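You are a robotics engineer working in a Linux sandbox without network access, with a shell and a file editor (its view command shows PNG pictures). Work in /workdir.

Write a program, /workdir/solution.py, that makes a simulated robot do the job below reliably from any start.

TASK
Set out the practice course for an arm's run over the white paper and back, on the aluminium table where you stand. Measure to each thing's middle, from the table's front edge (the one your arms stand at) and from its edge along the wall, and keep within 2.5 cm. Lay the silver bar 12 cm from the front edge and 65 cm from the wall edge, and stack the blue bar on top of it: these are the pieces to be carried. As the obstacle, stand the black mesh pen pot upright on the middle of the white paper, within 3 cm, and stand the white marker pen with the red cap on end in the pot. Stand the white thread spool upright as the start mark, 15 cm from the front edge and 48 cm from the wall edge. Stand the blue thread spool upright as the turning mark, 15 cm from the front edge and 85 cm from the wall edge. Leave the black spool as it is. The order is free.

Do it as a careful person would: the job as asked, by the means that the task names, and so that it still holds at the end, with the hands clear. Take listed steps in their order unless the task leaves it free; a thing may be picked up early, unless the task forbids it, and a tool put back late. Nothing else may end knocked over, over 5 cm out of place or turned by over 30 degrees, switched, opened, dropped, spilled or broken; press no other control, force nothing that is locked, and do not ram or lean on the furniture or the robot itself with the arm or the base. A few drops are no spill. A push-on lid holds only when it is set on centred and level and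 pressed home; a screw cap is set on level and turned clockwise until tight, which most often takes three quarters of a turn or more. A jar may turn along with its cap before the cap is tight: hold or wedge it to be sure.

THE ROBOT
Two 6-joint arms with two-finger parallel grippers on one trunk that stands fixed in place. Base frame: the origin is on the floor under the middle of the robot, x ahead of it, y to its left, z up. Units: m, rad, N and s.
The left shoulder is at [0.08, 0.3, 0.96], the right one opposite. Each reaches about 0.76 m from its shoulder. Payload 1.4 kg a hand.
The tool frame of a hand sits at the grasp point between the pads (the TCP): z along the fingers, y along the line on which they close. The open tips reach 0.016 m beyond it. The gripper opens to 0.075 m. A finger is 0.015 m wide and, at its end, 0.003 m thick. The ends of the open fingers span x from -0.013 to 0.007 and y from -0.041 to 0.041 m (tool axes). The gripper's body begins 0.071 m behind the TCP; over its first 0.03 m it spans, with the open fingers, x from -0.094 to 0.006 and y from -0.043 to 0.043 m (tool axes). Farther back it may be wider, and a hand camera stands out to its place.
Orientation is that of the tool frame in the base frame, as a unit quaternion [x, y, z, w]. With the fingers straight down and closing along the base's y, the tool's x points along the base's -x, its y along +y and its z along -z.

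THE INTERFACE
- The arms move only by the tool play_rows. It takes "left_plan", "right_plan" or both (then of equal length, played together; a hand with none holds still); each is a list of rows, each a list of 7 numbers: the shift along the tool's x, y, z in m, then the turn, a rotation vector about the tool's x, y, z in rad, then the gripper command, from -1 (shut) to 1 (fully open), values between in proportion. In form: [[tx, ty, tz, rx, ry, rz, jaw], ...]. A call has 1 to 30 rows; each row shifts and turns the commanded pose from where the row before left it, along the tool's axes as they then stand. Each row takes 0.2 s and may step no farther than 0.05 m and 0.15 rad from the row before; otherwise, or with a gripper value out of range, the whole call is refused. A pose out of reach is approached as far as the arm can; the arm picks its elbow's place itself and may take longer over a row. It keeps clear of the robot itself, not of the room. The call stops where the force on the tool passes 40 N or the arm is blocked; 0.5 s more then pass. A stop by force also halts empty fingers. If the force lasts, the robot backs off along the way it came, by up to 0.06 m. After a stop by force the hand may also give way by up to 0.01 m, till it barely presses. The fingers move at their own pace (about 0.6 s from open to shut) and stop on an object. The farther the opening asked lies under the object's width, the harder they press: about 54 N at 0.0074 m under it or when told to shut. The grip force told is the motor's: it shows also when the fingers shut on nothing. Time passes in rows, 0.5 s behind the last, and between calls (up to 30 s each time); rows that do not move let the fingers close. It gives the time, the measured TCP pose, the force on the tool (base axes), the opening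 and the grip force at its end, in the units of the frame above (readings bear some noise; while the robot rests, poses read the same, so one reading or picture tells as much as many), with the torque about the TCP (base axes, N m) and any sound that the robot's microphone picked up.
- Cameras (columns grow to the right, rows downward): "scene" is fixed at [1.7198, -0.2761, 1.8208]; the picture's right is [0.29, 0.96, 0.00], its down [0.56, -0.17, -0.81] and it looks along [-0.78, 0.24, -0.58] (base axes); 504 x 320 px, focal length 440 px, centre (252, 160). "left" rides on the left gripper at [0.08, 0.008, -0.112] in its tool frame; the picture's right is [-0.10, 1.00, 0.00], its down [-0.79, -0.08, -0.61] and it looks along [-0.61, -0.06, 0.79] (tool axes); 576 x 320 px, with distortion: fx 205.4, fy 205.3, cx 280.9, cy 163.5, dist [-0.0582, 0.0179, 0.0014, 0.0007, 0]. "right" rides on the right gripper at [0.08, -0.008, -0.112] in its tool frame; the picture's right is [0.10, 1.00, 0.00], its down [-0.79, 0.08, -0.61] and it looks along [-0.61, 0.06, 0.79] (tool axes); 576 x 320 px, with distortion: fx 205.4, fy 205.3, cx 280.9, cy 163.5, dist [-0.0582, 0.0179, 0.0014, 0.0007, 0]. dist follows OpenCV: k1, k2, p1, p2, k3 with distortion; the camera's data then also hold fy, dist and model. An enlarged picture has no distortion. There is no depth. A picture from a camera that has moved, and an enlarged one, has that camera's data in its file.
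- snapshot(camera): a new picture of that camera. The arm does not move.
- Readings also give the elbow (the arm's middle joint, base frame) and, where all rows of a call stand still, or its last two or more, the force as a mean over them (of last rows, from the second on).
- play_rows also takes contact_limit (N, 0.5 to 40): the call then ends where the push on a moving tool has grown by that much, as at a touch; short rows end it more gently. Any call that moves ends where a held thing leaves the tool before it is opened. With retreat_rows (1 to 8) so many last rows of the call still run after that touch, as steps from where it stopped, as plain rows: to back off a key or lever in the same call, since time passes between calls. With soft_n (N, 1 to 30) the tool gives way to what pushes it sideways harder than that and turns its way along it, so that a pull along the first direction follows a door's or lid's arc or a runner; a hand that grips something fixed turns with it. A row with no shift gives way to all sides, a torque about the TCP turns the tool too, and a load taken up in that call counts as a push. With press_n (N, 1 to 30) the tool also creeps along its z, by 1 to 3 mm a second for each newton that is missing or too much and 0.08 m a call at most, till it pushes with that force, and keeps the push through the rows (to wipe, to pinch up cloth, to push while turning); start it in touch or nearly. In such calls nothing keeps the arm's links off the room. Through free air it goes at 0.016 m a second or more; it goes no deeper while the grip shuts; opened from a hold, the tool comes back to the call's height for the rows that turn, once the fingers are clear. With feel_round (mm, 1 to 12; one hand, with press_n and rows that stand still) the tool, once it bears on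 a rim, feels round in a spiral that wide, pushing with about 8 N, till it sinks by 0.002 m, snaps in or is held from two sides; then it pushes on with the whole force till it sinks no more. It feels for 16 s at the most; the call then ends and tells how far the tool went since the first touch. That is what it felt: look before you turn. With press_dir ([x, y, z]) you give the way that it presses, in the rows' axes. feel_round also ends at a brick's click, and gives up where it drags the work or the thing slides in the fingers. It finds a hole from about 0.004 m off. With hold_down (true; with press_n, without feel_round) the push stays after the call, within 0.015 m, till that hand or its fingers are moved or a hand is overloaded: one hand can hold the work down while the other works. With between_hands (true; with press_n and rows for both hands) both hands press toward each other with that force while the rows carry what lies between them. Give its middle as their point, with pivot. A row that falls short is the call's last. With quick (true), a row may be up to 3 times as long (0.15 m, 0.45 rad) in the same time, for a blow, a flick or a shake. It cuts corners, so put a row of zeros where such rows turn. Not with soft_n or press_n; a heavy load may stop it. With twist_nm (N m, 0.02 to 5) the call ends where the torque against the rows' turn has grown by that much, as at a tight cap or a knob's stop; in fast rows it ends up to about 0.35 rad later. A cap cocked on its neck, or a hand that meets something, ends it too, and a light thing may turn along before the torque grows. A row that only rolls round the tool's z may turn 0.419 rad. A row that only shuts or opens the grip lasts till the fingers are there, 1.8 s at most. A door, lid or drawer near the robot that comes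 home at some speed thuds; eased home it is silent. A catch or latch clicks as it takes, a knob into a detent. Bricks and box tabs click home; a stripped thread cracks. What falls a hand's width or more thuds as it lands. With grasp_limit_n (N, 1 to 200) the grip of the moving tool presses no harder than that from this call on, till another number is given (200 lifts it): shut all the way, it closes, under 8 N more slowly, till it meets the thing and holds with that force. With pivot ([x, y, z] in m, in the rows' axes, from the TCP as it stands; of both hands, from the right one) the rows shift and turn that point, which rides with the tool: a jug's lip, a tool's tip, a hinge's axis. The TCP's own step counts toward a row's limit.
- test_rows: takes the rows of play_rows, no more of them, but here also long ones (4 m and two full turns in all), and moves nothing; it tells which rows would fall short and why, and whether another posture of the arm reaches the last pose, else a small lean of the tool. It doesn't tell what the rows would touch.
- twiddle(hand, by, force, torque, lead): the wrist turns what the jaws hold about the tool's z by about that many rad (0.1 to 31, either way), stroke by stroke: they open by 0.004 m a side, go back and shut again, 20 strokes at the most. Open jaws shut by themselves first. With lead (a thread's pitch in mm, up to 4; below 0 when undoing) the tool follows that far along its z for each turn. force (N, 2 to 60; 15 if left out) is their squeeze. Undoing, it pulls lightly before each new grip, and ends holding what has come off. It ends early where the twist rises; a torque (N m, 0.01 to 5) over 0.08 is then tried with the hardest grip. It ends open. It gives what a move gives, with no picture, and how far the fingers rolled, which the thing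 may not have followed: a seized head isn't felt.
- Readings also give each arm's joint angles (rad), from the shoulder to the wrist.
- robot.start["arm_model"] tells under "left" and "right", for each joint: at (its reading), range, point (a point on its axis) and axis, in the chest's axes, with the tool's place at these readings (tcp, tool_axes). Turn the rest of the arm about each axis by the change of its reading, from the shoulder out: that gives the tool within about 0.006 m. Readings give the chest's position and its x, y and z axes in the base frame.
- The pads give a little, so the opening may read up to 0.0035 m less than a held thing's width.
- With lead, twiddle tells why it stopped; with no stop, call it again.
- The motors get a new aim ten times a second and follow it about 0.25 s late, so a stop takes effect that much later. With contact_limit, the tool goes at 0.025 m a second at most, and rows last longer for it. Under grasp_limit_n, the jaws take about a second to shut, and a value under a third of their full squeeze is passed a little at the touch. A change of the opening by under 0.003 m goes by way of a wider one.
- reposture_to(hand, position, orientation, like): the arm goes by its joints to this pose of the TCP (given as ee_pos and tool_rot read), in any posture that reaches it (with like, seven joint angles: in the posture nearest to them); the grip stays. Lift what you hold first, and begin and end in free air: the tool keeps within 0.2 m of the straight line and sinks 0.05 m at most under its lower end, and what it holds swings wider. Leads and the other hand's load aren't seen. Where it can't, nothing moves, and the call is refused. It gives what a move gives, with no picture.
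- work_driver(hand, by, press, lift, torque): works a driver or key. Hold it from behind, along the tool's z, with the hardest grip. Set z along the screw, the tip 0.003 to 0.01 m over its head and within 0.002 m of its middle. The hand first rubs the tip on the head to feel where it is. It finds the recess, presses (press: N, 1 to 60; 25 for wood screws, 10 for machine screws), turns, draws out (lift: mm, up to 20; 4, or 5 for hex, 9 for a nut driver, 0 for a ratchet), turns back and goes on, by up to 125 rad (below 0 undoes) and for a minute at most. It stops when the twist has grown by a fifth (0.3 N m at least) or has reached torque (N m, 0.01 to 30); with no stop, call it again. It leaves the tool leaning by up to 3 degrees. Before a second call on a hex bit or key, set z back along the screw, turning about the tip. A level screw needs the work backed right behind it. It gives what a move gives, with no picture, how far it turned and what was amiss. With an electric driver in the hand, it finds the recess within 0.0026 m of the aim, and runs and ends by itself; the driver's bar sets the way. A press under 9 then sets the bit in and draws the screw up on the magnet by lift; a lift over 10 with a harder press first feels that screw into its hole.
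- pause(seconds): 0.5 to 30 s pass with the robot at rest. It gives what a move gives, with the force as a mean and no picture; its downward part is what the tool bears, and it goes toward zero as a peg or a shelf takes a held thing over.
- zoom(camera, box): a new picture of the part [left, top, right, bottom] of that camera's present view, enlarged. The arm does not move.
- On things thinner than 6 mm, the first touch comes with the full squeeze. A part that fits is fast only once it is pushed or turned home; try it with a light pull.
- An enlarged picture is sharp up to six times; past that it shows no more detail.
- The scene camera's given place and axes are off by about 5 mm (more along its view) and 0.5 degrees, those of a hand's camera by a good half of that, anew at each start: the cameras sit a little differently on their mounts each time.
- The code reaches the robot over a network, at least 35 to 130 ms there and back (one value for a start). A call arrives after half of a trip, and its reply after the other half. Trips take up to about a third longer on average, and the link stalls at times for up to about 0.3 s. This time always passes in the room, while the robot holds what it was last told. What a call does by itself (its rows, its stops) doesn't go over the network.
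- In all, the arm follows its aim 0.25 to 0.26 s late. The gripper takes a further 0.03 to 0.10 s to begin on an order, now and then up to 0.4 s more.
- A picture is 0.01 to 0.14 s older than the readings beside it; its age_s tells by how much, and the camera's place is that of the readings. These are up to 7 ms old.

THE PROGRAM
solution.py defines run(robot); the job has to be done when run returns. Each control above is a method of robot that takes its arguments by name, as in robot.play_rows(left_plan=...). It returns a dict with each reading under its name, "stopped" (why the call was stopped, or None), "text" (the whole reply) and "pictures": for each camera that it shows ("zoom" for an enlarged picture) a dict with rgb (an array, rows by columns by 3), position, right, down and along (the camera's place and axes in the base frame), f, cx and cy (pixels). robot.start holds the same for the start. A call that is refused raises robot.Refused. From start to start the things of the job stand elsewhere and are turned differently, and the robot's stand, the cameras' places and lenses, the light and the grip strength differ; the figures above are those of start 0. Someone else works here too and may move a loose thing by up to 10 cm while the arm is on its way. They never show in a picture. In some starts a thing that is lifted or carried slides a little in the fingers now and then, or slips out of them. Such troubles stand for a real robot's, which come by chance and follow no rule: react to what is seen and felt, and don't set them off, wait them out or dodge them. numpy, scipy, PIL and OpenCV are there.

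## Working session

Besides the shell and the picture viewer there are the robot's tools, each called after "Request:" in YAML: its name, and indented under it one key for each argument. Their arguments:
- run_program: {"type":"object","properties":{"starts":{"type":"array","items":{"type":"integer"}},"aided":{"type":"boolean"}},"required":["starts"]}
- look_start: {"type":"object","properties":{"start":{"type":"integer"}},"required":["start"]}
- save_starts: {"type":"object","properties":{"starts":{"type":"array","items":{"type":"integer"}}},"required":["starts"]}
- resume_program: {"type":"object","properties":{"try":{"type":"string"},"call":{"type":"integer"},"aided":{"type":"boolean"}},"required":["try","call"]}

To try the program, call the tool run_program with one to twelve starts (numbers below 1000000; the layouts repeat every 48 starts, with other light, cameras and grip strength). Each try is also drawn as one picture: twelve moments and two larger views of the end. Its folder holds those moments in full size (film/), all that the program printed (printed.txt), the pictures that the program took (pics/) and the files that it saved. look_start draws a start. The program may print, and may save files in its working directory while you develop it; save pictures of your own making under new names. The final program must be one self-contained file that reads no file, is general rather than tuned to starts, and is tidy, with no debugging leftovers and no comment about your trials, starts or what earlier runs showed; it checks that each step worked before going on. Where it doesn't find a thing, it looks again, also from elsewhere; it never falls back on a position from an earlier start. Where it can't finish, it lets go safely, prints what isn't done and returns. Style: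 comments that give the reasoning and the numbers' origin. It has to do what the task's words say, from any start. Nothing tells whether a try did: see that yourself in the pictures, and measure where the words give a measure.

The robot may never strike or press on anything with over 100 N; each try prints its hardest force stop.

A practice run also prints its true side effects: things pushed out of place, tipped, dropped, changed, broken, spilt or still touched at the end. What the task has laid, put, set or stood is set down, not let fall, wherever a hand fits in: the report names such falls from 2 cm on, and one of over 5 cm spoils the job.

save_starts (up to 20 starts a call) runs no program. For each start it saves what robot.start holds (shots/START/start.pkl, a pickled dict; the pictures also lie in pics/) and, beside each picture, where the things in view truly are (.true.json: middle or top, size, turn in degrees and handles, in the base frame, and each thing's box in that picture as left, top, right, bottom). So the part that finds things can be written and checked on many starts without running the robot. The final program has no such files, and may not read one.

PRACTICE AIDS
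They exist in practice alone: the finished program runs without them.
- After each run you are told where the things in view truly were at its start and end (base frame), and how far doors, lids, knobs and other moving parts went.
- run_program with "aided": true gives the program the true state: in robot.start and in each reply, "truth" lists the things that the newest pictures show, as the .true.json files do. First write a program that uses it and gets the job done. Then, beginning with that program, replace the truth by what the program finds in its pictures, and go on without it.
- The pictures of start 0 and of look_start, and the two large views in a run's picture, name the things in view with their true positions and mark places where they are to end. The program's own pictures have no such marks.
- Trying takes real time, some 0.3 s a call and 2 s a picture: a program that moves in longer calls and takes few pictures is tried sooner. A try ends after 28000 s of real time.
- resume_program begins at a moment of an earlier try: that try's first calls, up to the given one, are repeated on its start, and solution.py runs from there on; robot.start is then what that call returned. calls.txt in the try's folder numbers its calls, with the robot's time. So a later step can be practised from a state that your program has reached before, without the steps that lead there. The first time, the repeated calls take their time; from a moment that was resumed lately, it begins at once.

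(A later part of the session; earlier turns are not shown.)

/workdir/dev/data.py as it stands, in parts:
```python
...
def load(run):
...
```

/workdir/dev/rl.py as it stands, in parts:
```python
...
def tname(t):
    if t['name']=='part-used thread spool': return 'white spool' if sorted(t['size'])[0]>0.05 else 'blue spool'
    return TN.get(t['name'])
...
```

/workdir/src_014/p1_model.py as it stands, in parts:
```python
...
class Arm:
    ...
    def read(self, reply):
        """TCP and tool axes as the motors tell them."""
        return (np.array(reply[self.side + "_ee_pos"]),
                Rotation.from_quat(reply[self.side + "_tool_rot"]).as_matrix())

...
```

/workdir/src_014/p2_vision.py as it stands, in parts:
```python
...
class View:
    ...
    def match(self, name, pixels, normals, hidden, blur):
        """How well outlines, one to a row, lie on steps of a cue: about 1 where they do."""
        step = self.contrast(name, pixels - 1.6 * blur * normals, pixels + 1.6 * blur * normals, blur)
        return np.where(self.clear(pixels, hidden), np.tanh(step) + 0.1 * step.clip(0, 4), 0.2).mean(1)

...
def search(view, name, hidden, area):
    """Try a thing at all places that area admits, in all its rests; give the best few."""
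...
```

```bash
cd /workdir; ls runs | cut -c1-3 | sort | uniq -c; cat dev/exp_pot4.py
```

```text
      1 004
      4 005
      8 006
     12 007
      1 008
      1 009
     12 010
      1 011
     12 012
     12 013
     12 014
      1 015
      6 016
      6 017
     10 018
      6 019
      6 020
      2 021
      8 022
     12 023

# ======== experiment: many quick releases of the pot
def _truth(w,cam='scene'):
    r=w.robot.snapshot(camera=cam); return {t['name']:t for t in r['truth']}
def _pt(w,arm=None):
    p=arm and _truth(w,arm.side).get('pen pot') or _truth(w).get('pen pot',{}); return np.array(p.get('centre',[0,0,0])),p.get('tilt',90)
def _cycles(self,tag,n,act):
    P=self.planner; c,tilt=_pt(self); bias=(self.things['pot'].centre-c)*[1,1,0]; move=None
    if tilt>20 or np.linalg.norm(bias)>.015: print('#skip',tag); return False
    for k in range(n):
        pot=self.things['pot']=resting('pot',c+bias,0.,STANDING)
        try:
            if move is None:
                ms=list(P.moves(pot,[pot],P.others('pot')))
                if not ms: print('#out of reach'); return False
                move=ms[0]; arm=move.arm; self.openings[arm]=opening_for(pot); off=move.grasp-np.r_[pot.centre,0,0]
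                self.travel(arm,backed(move.grasp)); self.reach(arm,backed(move.grasp,.4*BACK),CARRY,within=.004)
            grasp=np.r_[pot.centre,0,0]+off
            self.reach(arm,grasp,CREEP,within=.004)
            self.set_fingers(arm,0.,grasp_limit_n=200); w=self.width(arm)
            note=act(self,arm,grasp,k)
        except Hitch as h: print('#hitch',h); self.let_go(arm,.034); self.withdraw(arm); return False
        c0,t0=_pt(self,arm); h0=self.pose(arm); _cage(self,arm); c1,t1=_pt(self,arm); h1=self.pose(arm); self.set_fingers(arm,opening_for(pot)); c,tilt=_pt(self,arm); note+=f" caged {(1000*(c1-c0)@turn(2,grasp[3])).round()}/{t1} hand {(1000*(h1-h0)[:3]@turn(2,grasp[3])).round()} {1000*(self.pose(arm)-h1)[2]:.0f}"; d=1000*(c-c0)@turn(2,grasp[3])
        ev=np.hypot(*d[:2])>12 or tilt>5
        print(f"#{'EVENT' if ev else ''} CYC {tag} {k} {arm.side[0]} t{np.degrees(grasp[4]):.0f} w{1000*w:.1f} side{np.sign(-off[:3]@heading(grasp[3]+np.pi/2)):.0f} height {1000*(c0[2]-.899):.0f} tilt {t0} d {d.round()} tilt {tilt} {note or ''}")
        if ev:
            self.let_go(arm,.034); self.withdraw(arm); move=None; c,tilt=_pt(self)
            if tilt>20: print('toppled',tag); return False
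    if move: self.let_go(arm,.034); self.withdraw(arm)
    self.things['pot']=resting('pot',c+bias,0.,STANDING)
    return True
def _drop(self,arm,grasp,k): self.reach(arm,raised(grasp,.011),CREEP,within=.004)
def _stay(self,arm,grasp,k): pass
def _job(self,names):
    for _ in range(6):
        move=self.planner.next_move(names)
        if not move: break
        try: self.carry_out(move)
        except Hitch as h: print('#hitch',h)
        self.withdraw(move.arm); self.survey()

def _cage(self,arm):
    w=self.width(arm); ops=np.repeat(w+.0035*np.arange(1,5),(4,2,2,2))
    self.call('play_rows',**{arm.side+'_plan':[[0,0,0,0,0,0,float(2*o/OPENING-1)] for o in ops]})
def _lower1(self, arm, place):
    start = height = self.pose(arm)[2]
    step, owed, halts = 0.01, 0.0, 0; log=[]
    for _ in range(28):
        before = height
        stopped = self.go(arm, np.r_[place[:2], before - step, place[3:]], CREEP, contact_limit=TOUCH)
        height = self.pose(arm)[2]
        followed = (before - height) / step; log.append(f"{10*followed:.0f}"+'s'*bool(stopped))
        owed = 0.0 if stopped else owed * (followed < 0.15) + step * (1 - followed)
        halts = halts + 1 if followed < 0.15 else 0
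        enough = 5 if start - height < 0.004 else 3 if height > place[2] + 0.007 else 1
        if halts >= enough or height < place[2] - 0.012:
            break
    self.go(arm, raised(self.pose(arm), max(owed-.005, 0)), CREEP)
    return f"L1 low {1000*(height - place[2]):.0f} back {1000*(self.pose(arm)[2]-height):.0f} "+','.join(log)
def _lower2(self, arm, place):
    log=[]
    for _ in range(2):
        before=self.pose(arm); t=self.readings['time']
        down=-UP@arm.true(*arm.read(self.readings))[1]
        st=self.play(arm,np.zeros((12,6)),press_n=2,press_dir=[float(x) for x in down])
        log.append(f"{(1000*(self.pose(arm)-before)[:3]@turn(2,place[3])).round()} {self.readings['time']-t:.1f}s {(st or '')[:40]}")
        if _==0: print('#',self.readings['text'][:400].replace('\n',' '))
        if self.pose(arm)[2]<place[2]+.004: break
    return f"L2 low {1000*(self.pose(arm)[2] - place[2]):.0f} "+','.join(log)
def _setdown(self,arm,grasp,k):
    lean=(0,0,4,4,0,0,8,8)[k%8]*DEG
    self.reach(arm,raised(grasp,.028),CARRY,within=.007)
    place=grasp+np.r_[0,0,.04*np.sin(lean)-.09*(1-np.cos(lean)),0,lean]-np.r_[.09*np.sin(lean)*heading(grasp[3]),0,0]
    self.reach(arm,raised(place,.028),CARRY,within=.003)
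    return f"lean {lean/DEG:.0f} "+(_lower1,_lower2)[k%2](self,arm,place)
def _work(self):
    GRIPS.clear(); self.get_bearings(); self.planner=Planner(self.arms,self.table,self.things)
    _job(self,['silver bar','pot'])
    _cycles(self,'cage',16,_setdown)
_lg=Worker.let_go
def _let_go(self,arm,op):
    if self.openings[arm]==0 and self.width(arm)<.012: _cage(self,arm)
    _lg(self,arm,op)
Worker.let_go=_let_go
Worker.work=_work; _W['m']=None
_peek=lambda *a:None
```

```bash
cd /workdir; cat > dev/t32.py <<'E'
"""paper displacement by phase"""
exec(open('/workdir/dev/rl.py').read())
import re
for run in sorted(sum([glob.glob('runs/%s_*'%a) for a in sys.argv[1:]],[])):
    try: L=pickle.load(open(run+'/log.pkl','rb'))
    except Exception: continue
    P={};Q={}
    for x in L:
        if x[1] in('zoom','snapshot'):
            for t in x[3].get('truth',[]):
                n=tname(t)
                if n=='paper': P[x[0]]=np.array(t['centre'])[:2]*1000
                if n=='pot': Q[x[0]]=np.r_[np.array(t['centre'])[:2]*1000,t.get('tilt',0)]
    if not P: continue
    at=lambda D,n:D[min([k for k in D if k>=n],default=max(D))]
    moves=[]
    for l in open(run+'/dbg.txt'):
        m=re.match(r'\s*#(\d+) (.*)',l)
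        if not m: continue
        n=int(m[1]); r=m[2]
        if r.startswith('MOVE'): moves.append(dict(n=n,name=r.split(' ',3)[3].split('(')[0].strip(),arm=r.split()[2][0],tilt=re.search(r'tilt (\S+)',r)[1]))
        elif moves and r.startswith('PEEK'): moves[-1][r.split()[1]]=n
        elif moves and r.startswith('LOWERED'): moves[-1]['low']=r.split()[1]
        elif moves and r.startswith('MAP'): moves[-1].setdefault('end',n-3)
    out=[]
    for m in moves:
        if 'lowered' not in m or 'above' not in m or 'end' not in m or 'gripped' not in m: continue
        d=[at(P,b)-at(P,a) for a,b in((m['n']-3,m['above']),(m['above'],m['lowered']),(m['lowered'],m['end']))]
        if m['name']=='pot' or np.abs(d).max()>4:
            f=lambda v:'(%d,%d)'%tuple(v[:2])
            out.append(f"{m['name'][:3]} {m['arm']}{m['tilt']} lift{f(d[0])}"+(f" low{m.get('low')} t{at(Q,m['lowered'])[2]:.0f} press{f(d[1])} rel{f(d[2])} pot{f(at(Q,m['end'])-at(Q,m['lowered']))} off{f(at(Q,m['end'])-at(P,m['end']))}" if m['name']!='silver' else ''))
    print(run[5:],'TOTAL',(P[max(P)]-P[min(P)]).round(),' | '.join(out))
E
python3 dev/t32.py 012 013 014 023
```

```text
Traceback (most recent call last):
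  File "/workdir/dev/t32.py", line 31, in <module>
    out.append(f"{m['name'][:3]} {m['arm']}{m['tilt']} lift{f(d[0])}"+(f" low{m.get('low')} t{at(Q,m['lowered'])[2]:.0f} press{f(d[1])} rel{f(d[2])} pot{f(at(Q,m['end'])-at(Q,m['lowered']))} off{f(at(Q,m['end'])-at(P,m['end']))}" if m['name']!='silver' else ''))
                                                                                                                                                                                                     ~~~~~~~~~~~~~~^~~~~~~~~~~~~~~
ValueError: operands could not be broadcast together with shapes (3,) (2,) 
```

```bash
cd /workdir; sed -i "s/off{f(at(Q,m\['end'\])-at(P,m\['end'\]))}/off{f(at(Q,m['end'])[:2]-at(P,m['end']))}/" dev/t32.py; python3 dev/t32.py 012 013 014 023 | cut -c1-420
```

```text
012_start0 TOTAL [8. 9.] sil l55/55 lift(-5,0) | pot r65/65 lift(0,0) low-0.1 t2 press(0,0) rel(0,0) pot(-1,0) off(-237,-111) | pot l60/60 lift(0,0) low3.8 t3 press(12,9) rel(0,0) pot(0,-2) off(-11,-13)
012_start11 TOTAL [-9.  3.] pot l65/65 lift(0,0) low1.3 t3 press(-6,3) rel(-4,0) pot(5,-10) off(12,-12)
012_start13 TOTAL [-3.  0.] pot r65/65 lift(0,0) low3.6 t1 press(0,-1) rel(0,0) pot(1,1) off(-6,5)
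012_start15 TOTAL [-8.  0.] pot r50/50 lift(0,0) low19.3 t3 press(0,0) rel(0,0) pot(2,0) off(-230,-165) | pot l55/55 lift(0,0) low4.3 t6 press(-5,0) rel(-1,0) pot(2,0) off(13,1)
012_start16 TOTAL [-9.  4.] sil l55/55 lift(-5,1) | pot r65/65 lift(0,0) low16.8 t0 press(0,0) rel(0,0) pot(0,0) off(-176,-100) | pot l55/55 lift(0,0) low4.0 t6 press(-2,2) rel(-2,1) pot(2,-1) off(11,-4)
012_start17 TOTAL [ 1. -2.] pot r35/35 lift(0,0) low-4.0 t1 press(0,0) rel(0,0) pot(-2,4) off(-237,-98) | pot l60/60 lift(0,0) low-2.1 t3 press(3,0) rel(-1,0) pot(1,0) off(7,-1)
012_start18 TOTAL [ 7. -3.] pot r50/50 lift(0,0) low-1.4 t2 press(0,0) rel(0,0) pot(0,1) off(-182,-113) | pot l50/50 lift(0,0) low2.9 t3 press(7,-3) rel(1,1) pot(2,0) off(-5,-3)
012_start19 TOTAL [-6.  2.] sil l50/50 lift(-7,1) | pot l65/65 lift(0,0) low0.6 t2 press(-1,2) rel(-1,0) pot(-1,-1) off(-1,0)
012_start2 TOTAL [-8.  1.] sil l55/55 lift(-8,0) | pot r35/35 lift(0,0) low-0.1 t2 press(0,0) rel(0,0) pot(0,-1) off(-235,-110) | pot l65/65 lift(0,0) low3.3 t2 press(1,2) rel(-1,-1) pot(0,-2) off(4,-5)
012_start20 TOTAL [-5.  1.] pot r40/40 lift(0,0) low14.6 t2 press(0,0) rel(0,0) pot(-1,1) off(-266,-105) | pot l65/65 lift(0,0) low7.2 t8 press(-1,0) rel(-1,1) pot(5,-2) off(15,-12)
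012_start7 TOTAL [-5. -1.] pot l55/55 lift(0,0) low-1.5 t3 press(-5,2) rel(-1,-1) pot(0,-2) off(9,-2) | mar l-25/65 lift(0,0) low-0.7 t0 press(5,-2) rel(0,0) pot(1,0) off(10,-1)
012_start8 TOTAL [-3.  5.] sil l50/50 lift(-7,2) | pot r65/65 lift(0,0) low2.2 t2 press(1,4) rel(1,0) pot(2,0) off(-11,-7)
013_start17 TOTAL [-2.  1.] pot r40/40 lift(0,0) low1.5 t1 press(0,0) rel(0,0) pot(3,-2) off(-267,-159) | pot l60/60 lift(0,0) low2.4 t1 press(-2,3) rel(0,0) pot(0,-1) off(5,-4)
013_start18 TOTAL [34. -6.] pot r50/50 lift(0,0) low-0.4 t0 press(0,0) rel(0,0) pot(0,0) off(-236,-172) | pot l50/50 lift(0,0) low-1.2 t1 press(2,-1) rel(-1,-1) pot(-2,7) off(-13,6) | mar l15/95 lift(0,0) low-9.2 t0 press(0,0) rel(36,-3) pot(88,14) off(39,23)
013_start19 TOTAL [-10.   4.] sil l50/50 lift(-7,1) | pot l65/65 lift(0,0) low2.0 t3 press(-6,4) rel(0,-1) pot(1,-2) off(6,-4)
013_start2 TOTAL [-12.   2.] sil l55/55 lift(-6,0) | pot r35/35 lift(0,0) low-2.8 t2 press(0,0) rel(0,0) pot(1,-2) off(-261,-144) | pot l65/65 lift(0,0) low5.1 t7 press(-2,1) rel(-1,0) pot(0,-2) off(5,-4)
013_start21 TOTAL [-3.  3.] sil l55/55 lift(-5,0) | pot r65/65 lift(0,0) low5.4 t4 press(3,3) rel(-2,1) pot(0,0) off(5,1)
013_start22 TOTAL [4. 5.] sil l50/50 lift(6,-2) | pot r65/65 lift(-5,2) low6.4 t7 press(0,0) rel(0,0) pot(2,-1) off(-62,-308) | pot r65/65 lift(0,0) low6.7 t4 press(2,6) rel(0,-1) pot(3,1) off(-9,2)
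013_start23 TOTAL [0. 3.] pot r60/60 lift(0,0) low6.3 t3 press(0,2) rel(1,1) pot(1,0) off(9,-1)
013_start24 TOTAL [-4.  1.] sil l55/55 lift(-5,1) | pot r35/35 lift(0,0) low4.5 t8 press(0,0) rel(0,0) pot(4,0) off(-258,-140) | pot l65/65 lift(0,0) low9.1 t2 press(0,0) rel(-1,0) pot(0,-1) off(2,-2)
013_start25 TOTAL [ 0. -1.] sil r55/55 lift(-7,-1) | pot r55/55 lift(0,0) low2.7 t2 press(6,0) rel(0,0) pot(0,0) off(-7,1)
013_start26 TOTAL [0. 0.] pot r65/65 lift(0,0) low2.6 t1 press(0,0) rel(0,0) pot(1,0) off(-242,-166) | pot r30/30 lift(0,0) low-0.7 t2 press(0,0) rel(0,0) pot(-2,-1) off(-272,-170) | pot r30/30 lift(0,0) low-0.7 t4 press(0,0) rel(0,0) pot(1,-1) off(-238,-166) | pot r30/30 lift(0,0) low-2.8 t4 press(0,0) rel(0,0) pot(1,-1) off(-269,-167) | pot r30/30 lift(0,0) low-1.9 t3 press(0,0) rel(0,0) pot(1,-2) off(-241,-169) | 
013_start27 TOTAL [-13.  -1.] pot l65/65 lift(0,0) low1.1 t1 press(-8,3) rel(-3,-5) pot(-2,-15) off(6,-5)
013_start28 TOTAL [ 2. -3.] pot r50/50 lift(0,0) low4.7 t1 press(0,0) rel(0,0) pot(0,0) off(-208,-172) | pot l45/45 lift(0,0) low1.8 t8 press(3,-2) rel(-1,0) pot(3,1) off(10,3)
014_start1 TOTAL [ 7. -1.] sil l53/53 lift(-8,2) | pot r65/65 lift(0,0) low3.5 t4 press(0,3) rel(15,-6) pot(199,1) off(189,7)
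014_start10 TOTAL [-8.  1.] sil l45/45 lift(-8,1) | pot r68/72 lift(0,0) low2.3 t5 press(0,1) rel(0,-1) pot(1,2) off(3,4)
014_start18 TOTAL [-5.  2.] sil l45/45 lift(-7,3) | pot r72/72 lift(0,0) low3.9 t3 press(2,0) rel(-1,-1) pot(1,2) off(7,10)
014_start26 TOTAL [0. 1.] pot r65/65 lift(0,0) low2.7 t1 press(0,0) rel(0,0) pot(0,0) off(-237,-163) | pot l65/65 lift(0,0) low5.1 t4 press(1,2) rel(-1,1) pot(1,-1) off(5,-8)
014_start29 TOTAL [-7.  3.] sil l53/53 lift(-7,3) | pot r68/68 lift(0,0) low8.2 t3 press(-2,0) rel(1,0) pot(2,-1) off(6,8)
014_start3 TOTAL [-14.   4.] sil l53/53 lift(-8,3) | pot l65/65 lift(0,0) low-1.3 t0 press(-7,2) rel(0,0) pot(-1,0) off(-1,4)
014_start30 TOTAL [-13.   4.] pot r70/70 lift(0,0) low0.8 t2 press(-8,5) rel(-3,0) pot(1,-1) off(13,-2)
014_start31 TOTAL [-10.   1.] sil l45/45 lift(-10,2) | pot r60/72 lift(0,0) low0.1 t12 press(-3,-1) rel(0,1) pot(6,5) off(2,1)
014_start4 TOTAL [-12. -12.] sil r53/53 lift(-6,-14) | sil l53/53 lift(-10,3) | pot r60/60 lift(0,0) low2.3 t3 press(-1,-2) rel(0,1) pot(0,1) off(10,4)
014_start5 TOTAL [-6. -1.] sil r53/53 lift(-9,-1) | pot r55/55 lift(0,0) low4.0 t2 press(2,1) rel(0,0) pot(1,0) off(2,6)
014_start6 TOTAL [-7.  5.] sil l53/53 lift(-9,3) | pot r72/72 lift(0,0) low3.9 t3 press(1,2) rel(1,0) pot(3,1) off(4,4)
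014_start9 TOTAL [-10.   6.] sil l50/50 lift(-14,4) | sil l45/45 lift(-9,2) | pot r70/70 lift(0,0) low2.1 t1 press(11,-1) rel(0,0) pot(0,0) off(-7,3)
023_start103 TOTAL [-10.   3.] sil l50/50 lift(-8,2) | pot l50/50 lift(0,0) low3.4 t4 press(2,-2) rel(-6,4) pot(-4,3) off(5,2)
023_start104 TOTAL [-6.  4.] sil l53/53 lift(-7,2) | pot r72/72 lift(0,0) low5.3 t5 press(-1,2) rel(-2,0) pot(1,2) off(12,8)
023_start108 TOTAL [-15.   0.] sil l40/40 lift(-8,2) | pot l50/50 lift(0,0) low1.8 t1 press(-12,-1) rel(0,0) pot(1,0) off(7,5) | mar l15/95 lift(0,0) low-2.6 t0 press(5,-1) rel(0,0) pot(1,0) off(7,5)
023_start109 TOTAL [-25.  10.] sil l45/45 lift(-5,2) | pot r72/72 lift(0,0) low6.4 t1 press(-18,11) rel(0,0) pot(-1,-1) off(26,-11) | pot l45/45 lift(-1,0) low0.9 t4 press(5,-2) rel(-9,0) pot(-5,-2) off(4,-1)
023_start111 TOTAL [-67.  28.] sil l50/50 lift(-13,2) | pot r72/85 lift(0,0) low10.2 t15 press(-2,-5) rel(0,0) pot(4,12) off(-4,23) | pot l55/55 lift(-14,3) low-0.1 t2 press(4,0) rel(-15,31) pot(15,-14) off(43,-44) | pot l55/55 lift(-12,4) low1.5 t2 press(-1,0) rel(-14,-5) pot(15,7) off(45,11) | pot l50/50 lift(-5,1) low-0.5 t3 press(2,-1) rel(-1,-1) pot(-2,-1) off(6,-5)
023_start112 TOTAL [-2. -2.] pot r68/72 lift(0,0) low1.7 t5 press(-3,-2) rel(0,0) pot(3,2) off(5,4)
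023_start113 TOTAL [-43.  -1.] sil l53/53 lift(-10,2) | pot r65/77 lift(0,0) low1.4 t12 press(-8,-3) rel(0,-2) pot(17,3) off(20,5) | pot l60/60 lift(-7,2) low2.6 t3 press(-1,-1) rel(-1,0) pot(0,1) off(30,4) | pot l60/60 lift(-9,3) low2.6 t4 press(2,-1) rel(-1,0) pot(2,-1) off(19,-4) | pot l55/55 lift(-9,1) low-0.7 t1 press(0,0) rel(0,-1) pot(0,-1) off(6,-3)
023_start115 TOTAL [-51. -41.] sil l50/50 lift(-12,4) | pot l65/65 lift(0,1) low13.6 t2 press(-50,-44) rel(2,0) pot(-1,0) off(51,44) | pot l45/45 lift(3,0) low5.4 t6 press(2,0) rel(1,-1) pot(3,-2) off(0,-5)
023_start116 TOTAL [-7.  1.] sil l53/53 lift(-11,3) | pot r65/77 lift(0,0) low4.5 t14 press(2,1) rel(0,-2) pot(11,4) off(7,4)
023_start117 TOTAL [ -2. -10.] sil l53/53 lift(-11,6) | pot r65/65 lift(0,0) low2.9 t2 press(4,0) rel(3,-14) pot(-4,3) off(-7,15)
023_start96 TOTAL [-18.   6.] sil l53/53 lift(-10,8) | pot r68/80 lift(0,0) low-3.2 t17 press(1,1) rel(-12,-2) pot(-1,-4) off(2,-5)
023_start98 TOTAL [-11.   7.] sil l53/53 lift(-13,4) | pot l70/70 lift(0,0) low0.8 t3 press(-1,3) rel(0,1) pot(0,0) off(1,-5)
```

```bash
cd /workdir; cat src/p1_model.py
```

```text
"""Set out the practice course on the aluminium table.

The scene camera maps the table and the things on it.  A few pictures from the hand cameras
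then tie that map to the arms, whose readings are some degrees off.  From there on the program
loops: look, choose a move that brings the course nearer to done, carry it out, look again.

Units are m, rad, N and s, in the robot's base frame.
"""
from collections import Counter
from contextlib import suppress
from dataclasses import dataclass, replace
from itertools import islice

import cv2
import numpy as np
from scipy.optimize import least_squares
from scipy.sparse.csgraph import dijkstra
from scipy.spatial.transform import Rotation

DEG = np.pi / 180
UP = np.array([0.0, 0.0, 1.0])

# ---------------------------------------------------------------------------- the workplace

TABLE_Z = 0.85            # height of the table top
TABLE_WIDTH = 1.196       # from the wall edge to the free edge, where the monitor's desk begins

# The task's measures: (from the front edge, from the wall edge).
MARKS = {"silver bar": (0.12, 0.65), "white spool": (0.15, 0.48), "blue spool": (0.15, 0.85)}

# The bar feeder is bolted to the table.  Boxes round its channel and its chute, as
# (from the front edge: least, most; from the wall edge: least, most; height).
FEEDER = [(0.38, 1.0, 0.25, 0.345, 0.11), (0.47, 1.0, 0.0, 0.27, 0.32)]


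# ---------------------------------------------------------------------------- geometry

def turn(axis, angle):
    """Rotation matrices about base axis 0, 1 or 2, for an angle or an array of angles."""
    angle = np.asarray(angle, float)
    i, j = (axis + 1) % 3, (axis + 2) % 3
    matrix = np.zeros(angle.shape + (3, 3))
    matrix[..., axis, axis] = 1
    matrix[..., i, i] = matrix[..., j, j] = np.cos(angle)
    matrix[..., j, i] = np.sin(angle)
    matrix[..., i, j] = -np.sin(angle)
    return matrix


def rotation(vector):
    return Rotation.from_rotvec(vector).as_matrix()


def wrap(angle, period=2 * np.pi):
    return (angle + period / 2) % period - period / 2


def unit(vectors):
    return vectors / (np.linalg.norm(vectors, axis=-1, keepdims=True) + 1e-12)


def apart(points, others):
    """Distances as seen from above."""
    return np.linalg.norm((points - others)[..., :2], axis=-1)


def heading(yaw):
    return np.stack([np.cos(yaw), np.sin(yaw), np.zeros_like(yaw)], -1)


def grid(*axes):
    """All combinations of the given values, one to a row."""
    return np.stack(np.meshgrid(*axes, indexing="ij"), -1).reshape(-1, len(axes))


def lathe(*profile, count=32):
    """Corners of a round solid about z, from (radius, z) pairs."""
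    circle = heading(np.linspace(0, 2 * np.pi, count, endpoint=False))
    return np.vstack([radius * circle + z * UP for radius, z in profile])


def cuboid(*size):
    return grid(*[(-length / 2, length / 2) for length in size])


@dataclass(frozen=True)
class Table:
    """The corner where the front edge meets the wall edge, and the way the table runs back."""
    corner: np.ndarray
    yaw: float

    def point(self, front, wall, height=0.0):
        front, wall, height = (np.asarray(v, float)[..., None] for v in (front, wall, height))
        return (self.corner + front * heading(self.yaw) + wall * heading(self.yaw - np.pi / 2)
                + height * UP)

    def measure(self, points):
        """(from the front edge, from the wall edge, height) of points."""
        return (points - self.corner) @ turn(2, self.yaw) * [1, -1, 1]


def feeder_corners(table):
    return [table.point(*grid(box[:2], box[2:4], (0, box[4])).T) for box in FEEDER]


# ---------------------------------------------------------------------------- the things

STANDING, LYING = 0.0, np.pi / 2


@dataclass(frozen=True)
class Shape:
    """A thing's measures, about its middle, with z along its length (towards top or cap).

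    parts are convex pieces as (colour cue, corners, number of outline points to look at);
    the first part is the one by which the thing is spotted.  rests are the ways in which it
    can come to rest on the table, the usual one first.  period is the turn after which it
    looks the same again.
    """
    radius: float
    length: float
    parts: tuple
    rests: tuple
    period: float = 2 * np.pi


def spool(radius, cue, rests=(STANDING, LYING)):
    """90 mm high: thread with a rounded foot and a shoulder, and a red core that stands out."""
    core = lathe((0.0125, 0.037), (0.0138, 0.042), (0.013, 0.045))
    thread = lathe((radius - 0.002, -0.042), (radius, -0.038), (radius - 0.0003, 0.031),
                   (0.016, 0.0385))
    return Shape(radius, 0.09, (("red", core, 20), (cue, thread, 44)), rests)


# All measures are taken from enlarged pictures.  The bars have 2 mm chamfers and a cross hole.
BAR = np.vstack([cuboid(*(np.array([0.021, 0.021, 0.101]) + 0.004 * axis)) for axis in np.eye(3)])
BAR_TOP = grid([-0.0125], (-0.0108, 0.0108), (-0.051, 0.051))
BAR_HOLE = lathe((0.005, 0.0), count=16)[:, ::-1] + [-0.0125, 0, 0.014]
SHAPES = {
    "paper": Shape(0.177, 0.0, (("paper", cuboid(0.216, 0.279, 0.0), 80),), (STANDING,), np.pi),
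    "black spool": spool(0.0355, "dark", (STANDING,)),
    "blue spool": spool(0.0225, "navy"),
    "blue bar": Shape(0.0125, 0.105, (("blue", BAR, 48),), (LYING,), np.pi),
    "marker": Shape(0.009, 0.135, (
        ("red", lathe((0.0092, 0.021), (0.0092, 0.0626), (0.0079, 0.0675)), 24),
        ("red", lathe((0.0083, -0.0675), (0.0083, -0.06)), 10),
        ("any", lathe((0.0084, -0.06), (0.0084, 0.021)), 28)), (LYING,)),
    "white spool": spool(0.0285, "any"),
    "pot": Shape(0.04, 0.098, (
        ("dark", lathe((0.04, -0.049), (0.04, -0.0405)), 36),
        ("dark", lathe((0.0405, 0.0425), (0.0405, 0.049)), 36)), (STANDING, LYING)),
    # Bare metal mirrors the room, so its faces have no colour of their own; only its hole has.
    "silver bar": Shape(0.0125, 0.105, (("dark", BAR_HOLE, 12), ("any", BAR_TOP, 36),
                                        ("any", BAR, 40)), (LYING,)),
}


@dataclass(frozen=True, eq=False)
class Thing:
    """Where a thing is.  Its length leans by lean from upright towards yaw."""
    name: str
    centre: np.ndarray
    yaw: float
    lean: float

    @property
    def shape(self):
        return SHAPES[self.name]

    @property
    def lying(self):
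        return self.lean == LYING

    @property
    def axes(self):
        return turn(2, self.yaw) @ turn(1, self.lean)

    def parts(self):
        return [(cue, corners @ self.axes.T + self.centre, count)
                for cue, corners, count in self.shape.parts]

    def corners(self):
        return np.vstack([corners for _, corners, _ in self.parts()])

    def shifted(self, x, y, yaw=0.0, z=0.0):
        return replace(self, centre=self.centre + [x, y, z], yaw=self.yaw + yaw)

    def away(self, other):
        return apart(self.centre, other.centre)

    def distance(self, points):
        """How far points are outside the thing; below 0 inside.  The pot is an open tube."""
        x, y, z = np.moveaxis((points - self.centre) @ self.axes, -1, 0)
        across = np.maximum(abs(x), abs(y)) if "bar" in self.name else np.hypot(x, y)
        across = across - self.shape.radius
        if self.name == "pot":
            across = abs(across + 0.001) - 0.0015
        along = abs(z) - self.shape.length / 2
        return np.hypot(across.clip(0), along.clip(0)) + np.maximum(across, along).clip(None, 0)


def on_top(thing):
    """Whether the thing is a bar that lies on the other one."""
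    return "bar" in thing.name and thing.centre[2] > TABLE_Z + 2 * thing.shape.radius


def in_pot(thing):
    return thing.name == "marker" and not thing.lying


def rides(thing):
    """Whether the thing is on or in another."""
    return on_top(thing) or in_pot(thing)


def bears(other, thing):
    """Whether the other thing is a bar that lies under the thing's middle."""
    return "bar" in other.name and other.distance(thing.centre - 2 * thing.shape.radius * UP) < 0


def resting(name, place, yaw, lean):
    """The thing at rest on the table at place (x, y)."""
    shape = SHAPES[name]
    height = shape.radius if lean == LYING else shape.length / 2
    return Thing(name, np.array([place[0], place[1], TABLE_Z + height]), yaw, lean)


# ---------------------------------------------------------------------------- the arms

# Links as robot.start["arm_model"] gives them: a turntable, three joints with parallel axes,
# then a wrist whose two axes meet at WRIST (tool axes, from the TCP).
SHOULDER_OUT, SHOULDER_Z = 0.02, 0.96
UPPER_ARM, FOREARM, WRIST_LINK = 0.264, 0.2522, 0.074
ELBOW_STRAIGHT = 0.2403   # the elbow's reading with the arm stretched
WRIST = np.array([-0.044, 0.0, -0.1663])
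FINGERS_DOWN = np.diag([-1.0, 1.0, -1.0])
JOINTS = [0, 1, 3, 4, 5, 6]   # the readings list a seventh joint that this arm lacks
OPENING = 0.075


def tool_axes(poses):
    """Tool axes of poses (x, y, z, yaw, tilt): the fingers lean by tilt from down towards yaw.

    The line on which they close is always level, so that they square up whatever they grip.
    """
    return turn(2, poses[..., 3]) @ turn(1, -poses[..., 4]) @ FINGERS_DOWN


class Arm:
    """Kinematics of one arm, and its errors.

    A joint's true angle is its reading plus its offset, and the whole arm is off by shift.
    """

    def __init__(self, side, model):
        self.side = side
        self.sign = 1 if side == "left" else -1     # the arms are mirror images
        self.foot = np.array([*model["point"][0][:2], 0.0])
        self.limits = np.array(model["range"])[JOINTS]
        self.offsets = np.zeros(6)
        self.shift = np.zeros(3)
        self.mount = np.zeros(6)    # the hand camera's turn and shift on its mount, tool axes

    def links(self, angles):
        """Places of the shoulder, the elbow, the forearm's end and the wrist."""
        outward = heading(-self.sign * angles[..., 0])
        pitch = np.cumsum(angles[..., 1:4], -1) - [0, ELBOW_STRAIGHT, 0]
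        places = [self.foot + SHOULDER_OUT * outward + SHOULDER_Z * UP]
        for i, length in enumerate((UPPER_ARM, FOREARM, WRIST_LINK)):
            lean = pitch[..., i, None]
            places.append(places[-1] + length * (np.sin(lean) * outward + np.cos(lean) * UP))
        return places

    def forward(self, angles):
        """TCP and tool axes for joint angles."""
        axes = (turn(2, -self.sign * angles[..., 0]) @ turn(1, angles[..., 1:4].sum(-1) - np.pi)
                @ turn(0, self.sign * (angles[..., 4] - np.pi / 2))
                @ turn(2, self.sign * angles[..., 5]) @ FINGERS_DOWN)
        return self.links(angles)[-1] - axes @ WRIST, axes

    def inverse(self, tcp, axes):
        """Joint angles for tool poses, and the slack left in the tightest joint (below 0: none)."""
        wrist = tcp + axes @ WRIST - self.foot
        bearing = np.arctan2(wrist[..., 1], wrist[..., 0])
        local = turn(2, -bearing) @ axes @ FINGERS_DOWN
        pitch = np.arctan2(local[..., 0, 2], local[..., 2, 2]) + np.pi
        out = np.hypot(wrist[..., 0], wrist[..., 1]) - SHOULDER_OUT - WRIST_LINK * np.sin(pitch)
        high = wrist[..., 2] - SHOULDER_Z - WRIST_LINK * np.cos(pitch)
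        cosine = (out ** 2 + high ** 2 - UPPER_ARM ** 2 - FOREARM ** 2) / (2 * UPPER_ARM * FOREARM)
        bend = np.arccos(np.clip(cosine, -1, 1))
        shoulder = np.arctan2(out, high) - np.arctan2(FOREARM * np.sin(bend),
                                                      UPPER_ARM + FOREARM * np.cos(bend))
        angles = np.stack([
            -self.sign * bearing, shoulder, bend + ELBOW_STRAIGHT,
            wrap(pitch - shoulder - bend - ELBOW_STRAIGHT),
            np.pi / 2 - self.sign * np.arcsin(np.clip(local[..., 1, 2], -1, 1)),
            self.sign * np.arctan2(local[..., 1, 0], local[..., 1, 1])], -1)
        reading = angles - self.offsets
        slack = np.minimum(reading - self.limits[:, 0], self.limits[:, 1] - reading).min(-1)
        # An elbow within 0.2 rad of straight adds under 3 mm of reach and follows poorly.  A wrist
        # bent far sideways brings two axes into line, and makes a stretched arm sway.
        sideways = abs(angles[..., 4] - np.pi / 2)
        elbow = np.minimum(bend, bend - self.offsets[2]) - 0.2 - (sideways - 0.4).clip(0)
        return angles, np.min([slack, elbow, 1.15 - sideways], 0)

    def slack(self, poses):
        return self.inverse(poses[..., :3] - self.shift, tool_axes(poses))[1]

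    def bearing(self, points):
        return np.arctan2(points[..., 1] - self.foot[1], points[..., 0] - self.foot[0])

    def out_to(self, points):
        return apart(points, self.foot)

    def read(self, reply):
        """TCP and tool axes as the motors tell them."""
        return (np.array(reply[self.side + "_ee_pos"]),
                Rotation.from_quat(reply[self.side + "_tool_rot"]).as_matrix())

    def true(self, tcp, axes):
        """Where the tool truly is when it reads as given."""
        tcp, axes = self.forward(self.inverse(tcp, axes)[0] + self.offsets)
        return tcp + self.shift, axes

    def command(self, tcp, axes):
        """What the tool must read to be truly as given."""
        return self.forward(self.inverse(tcp - self.shift, axes)[0] - self.offsets)
```

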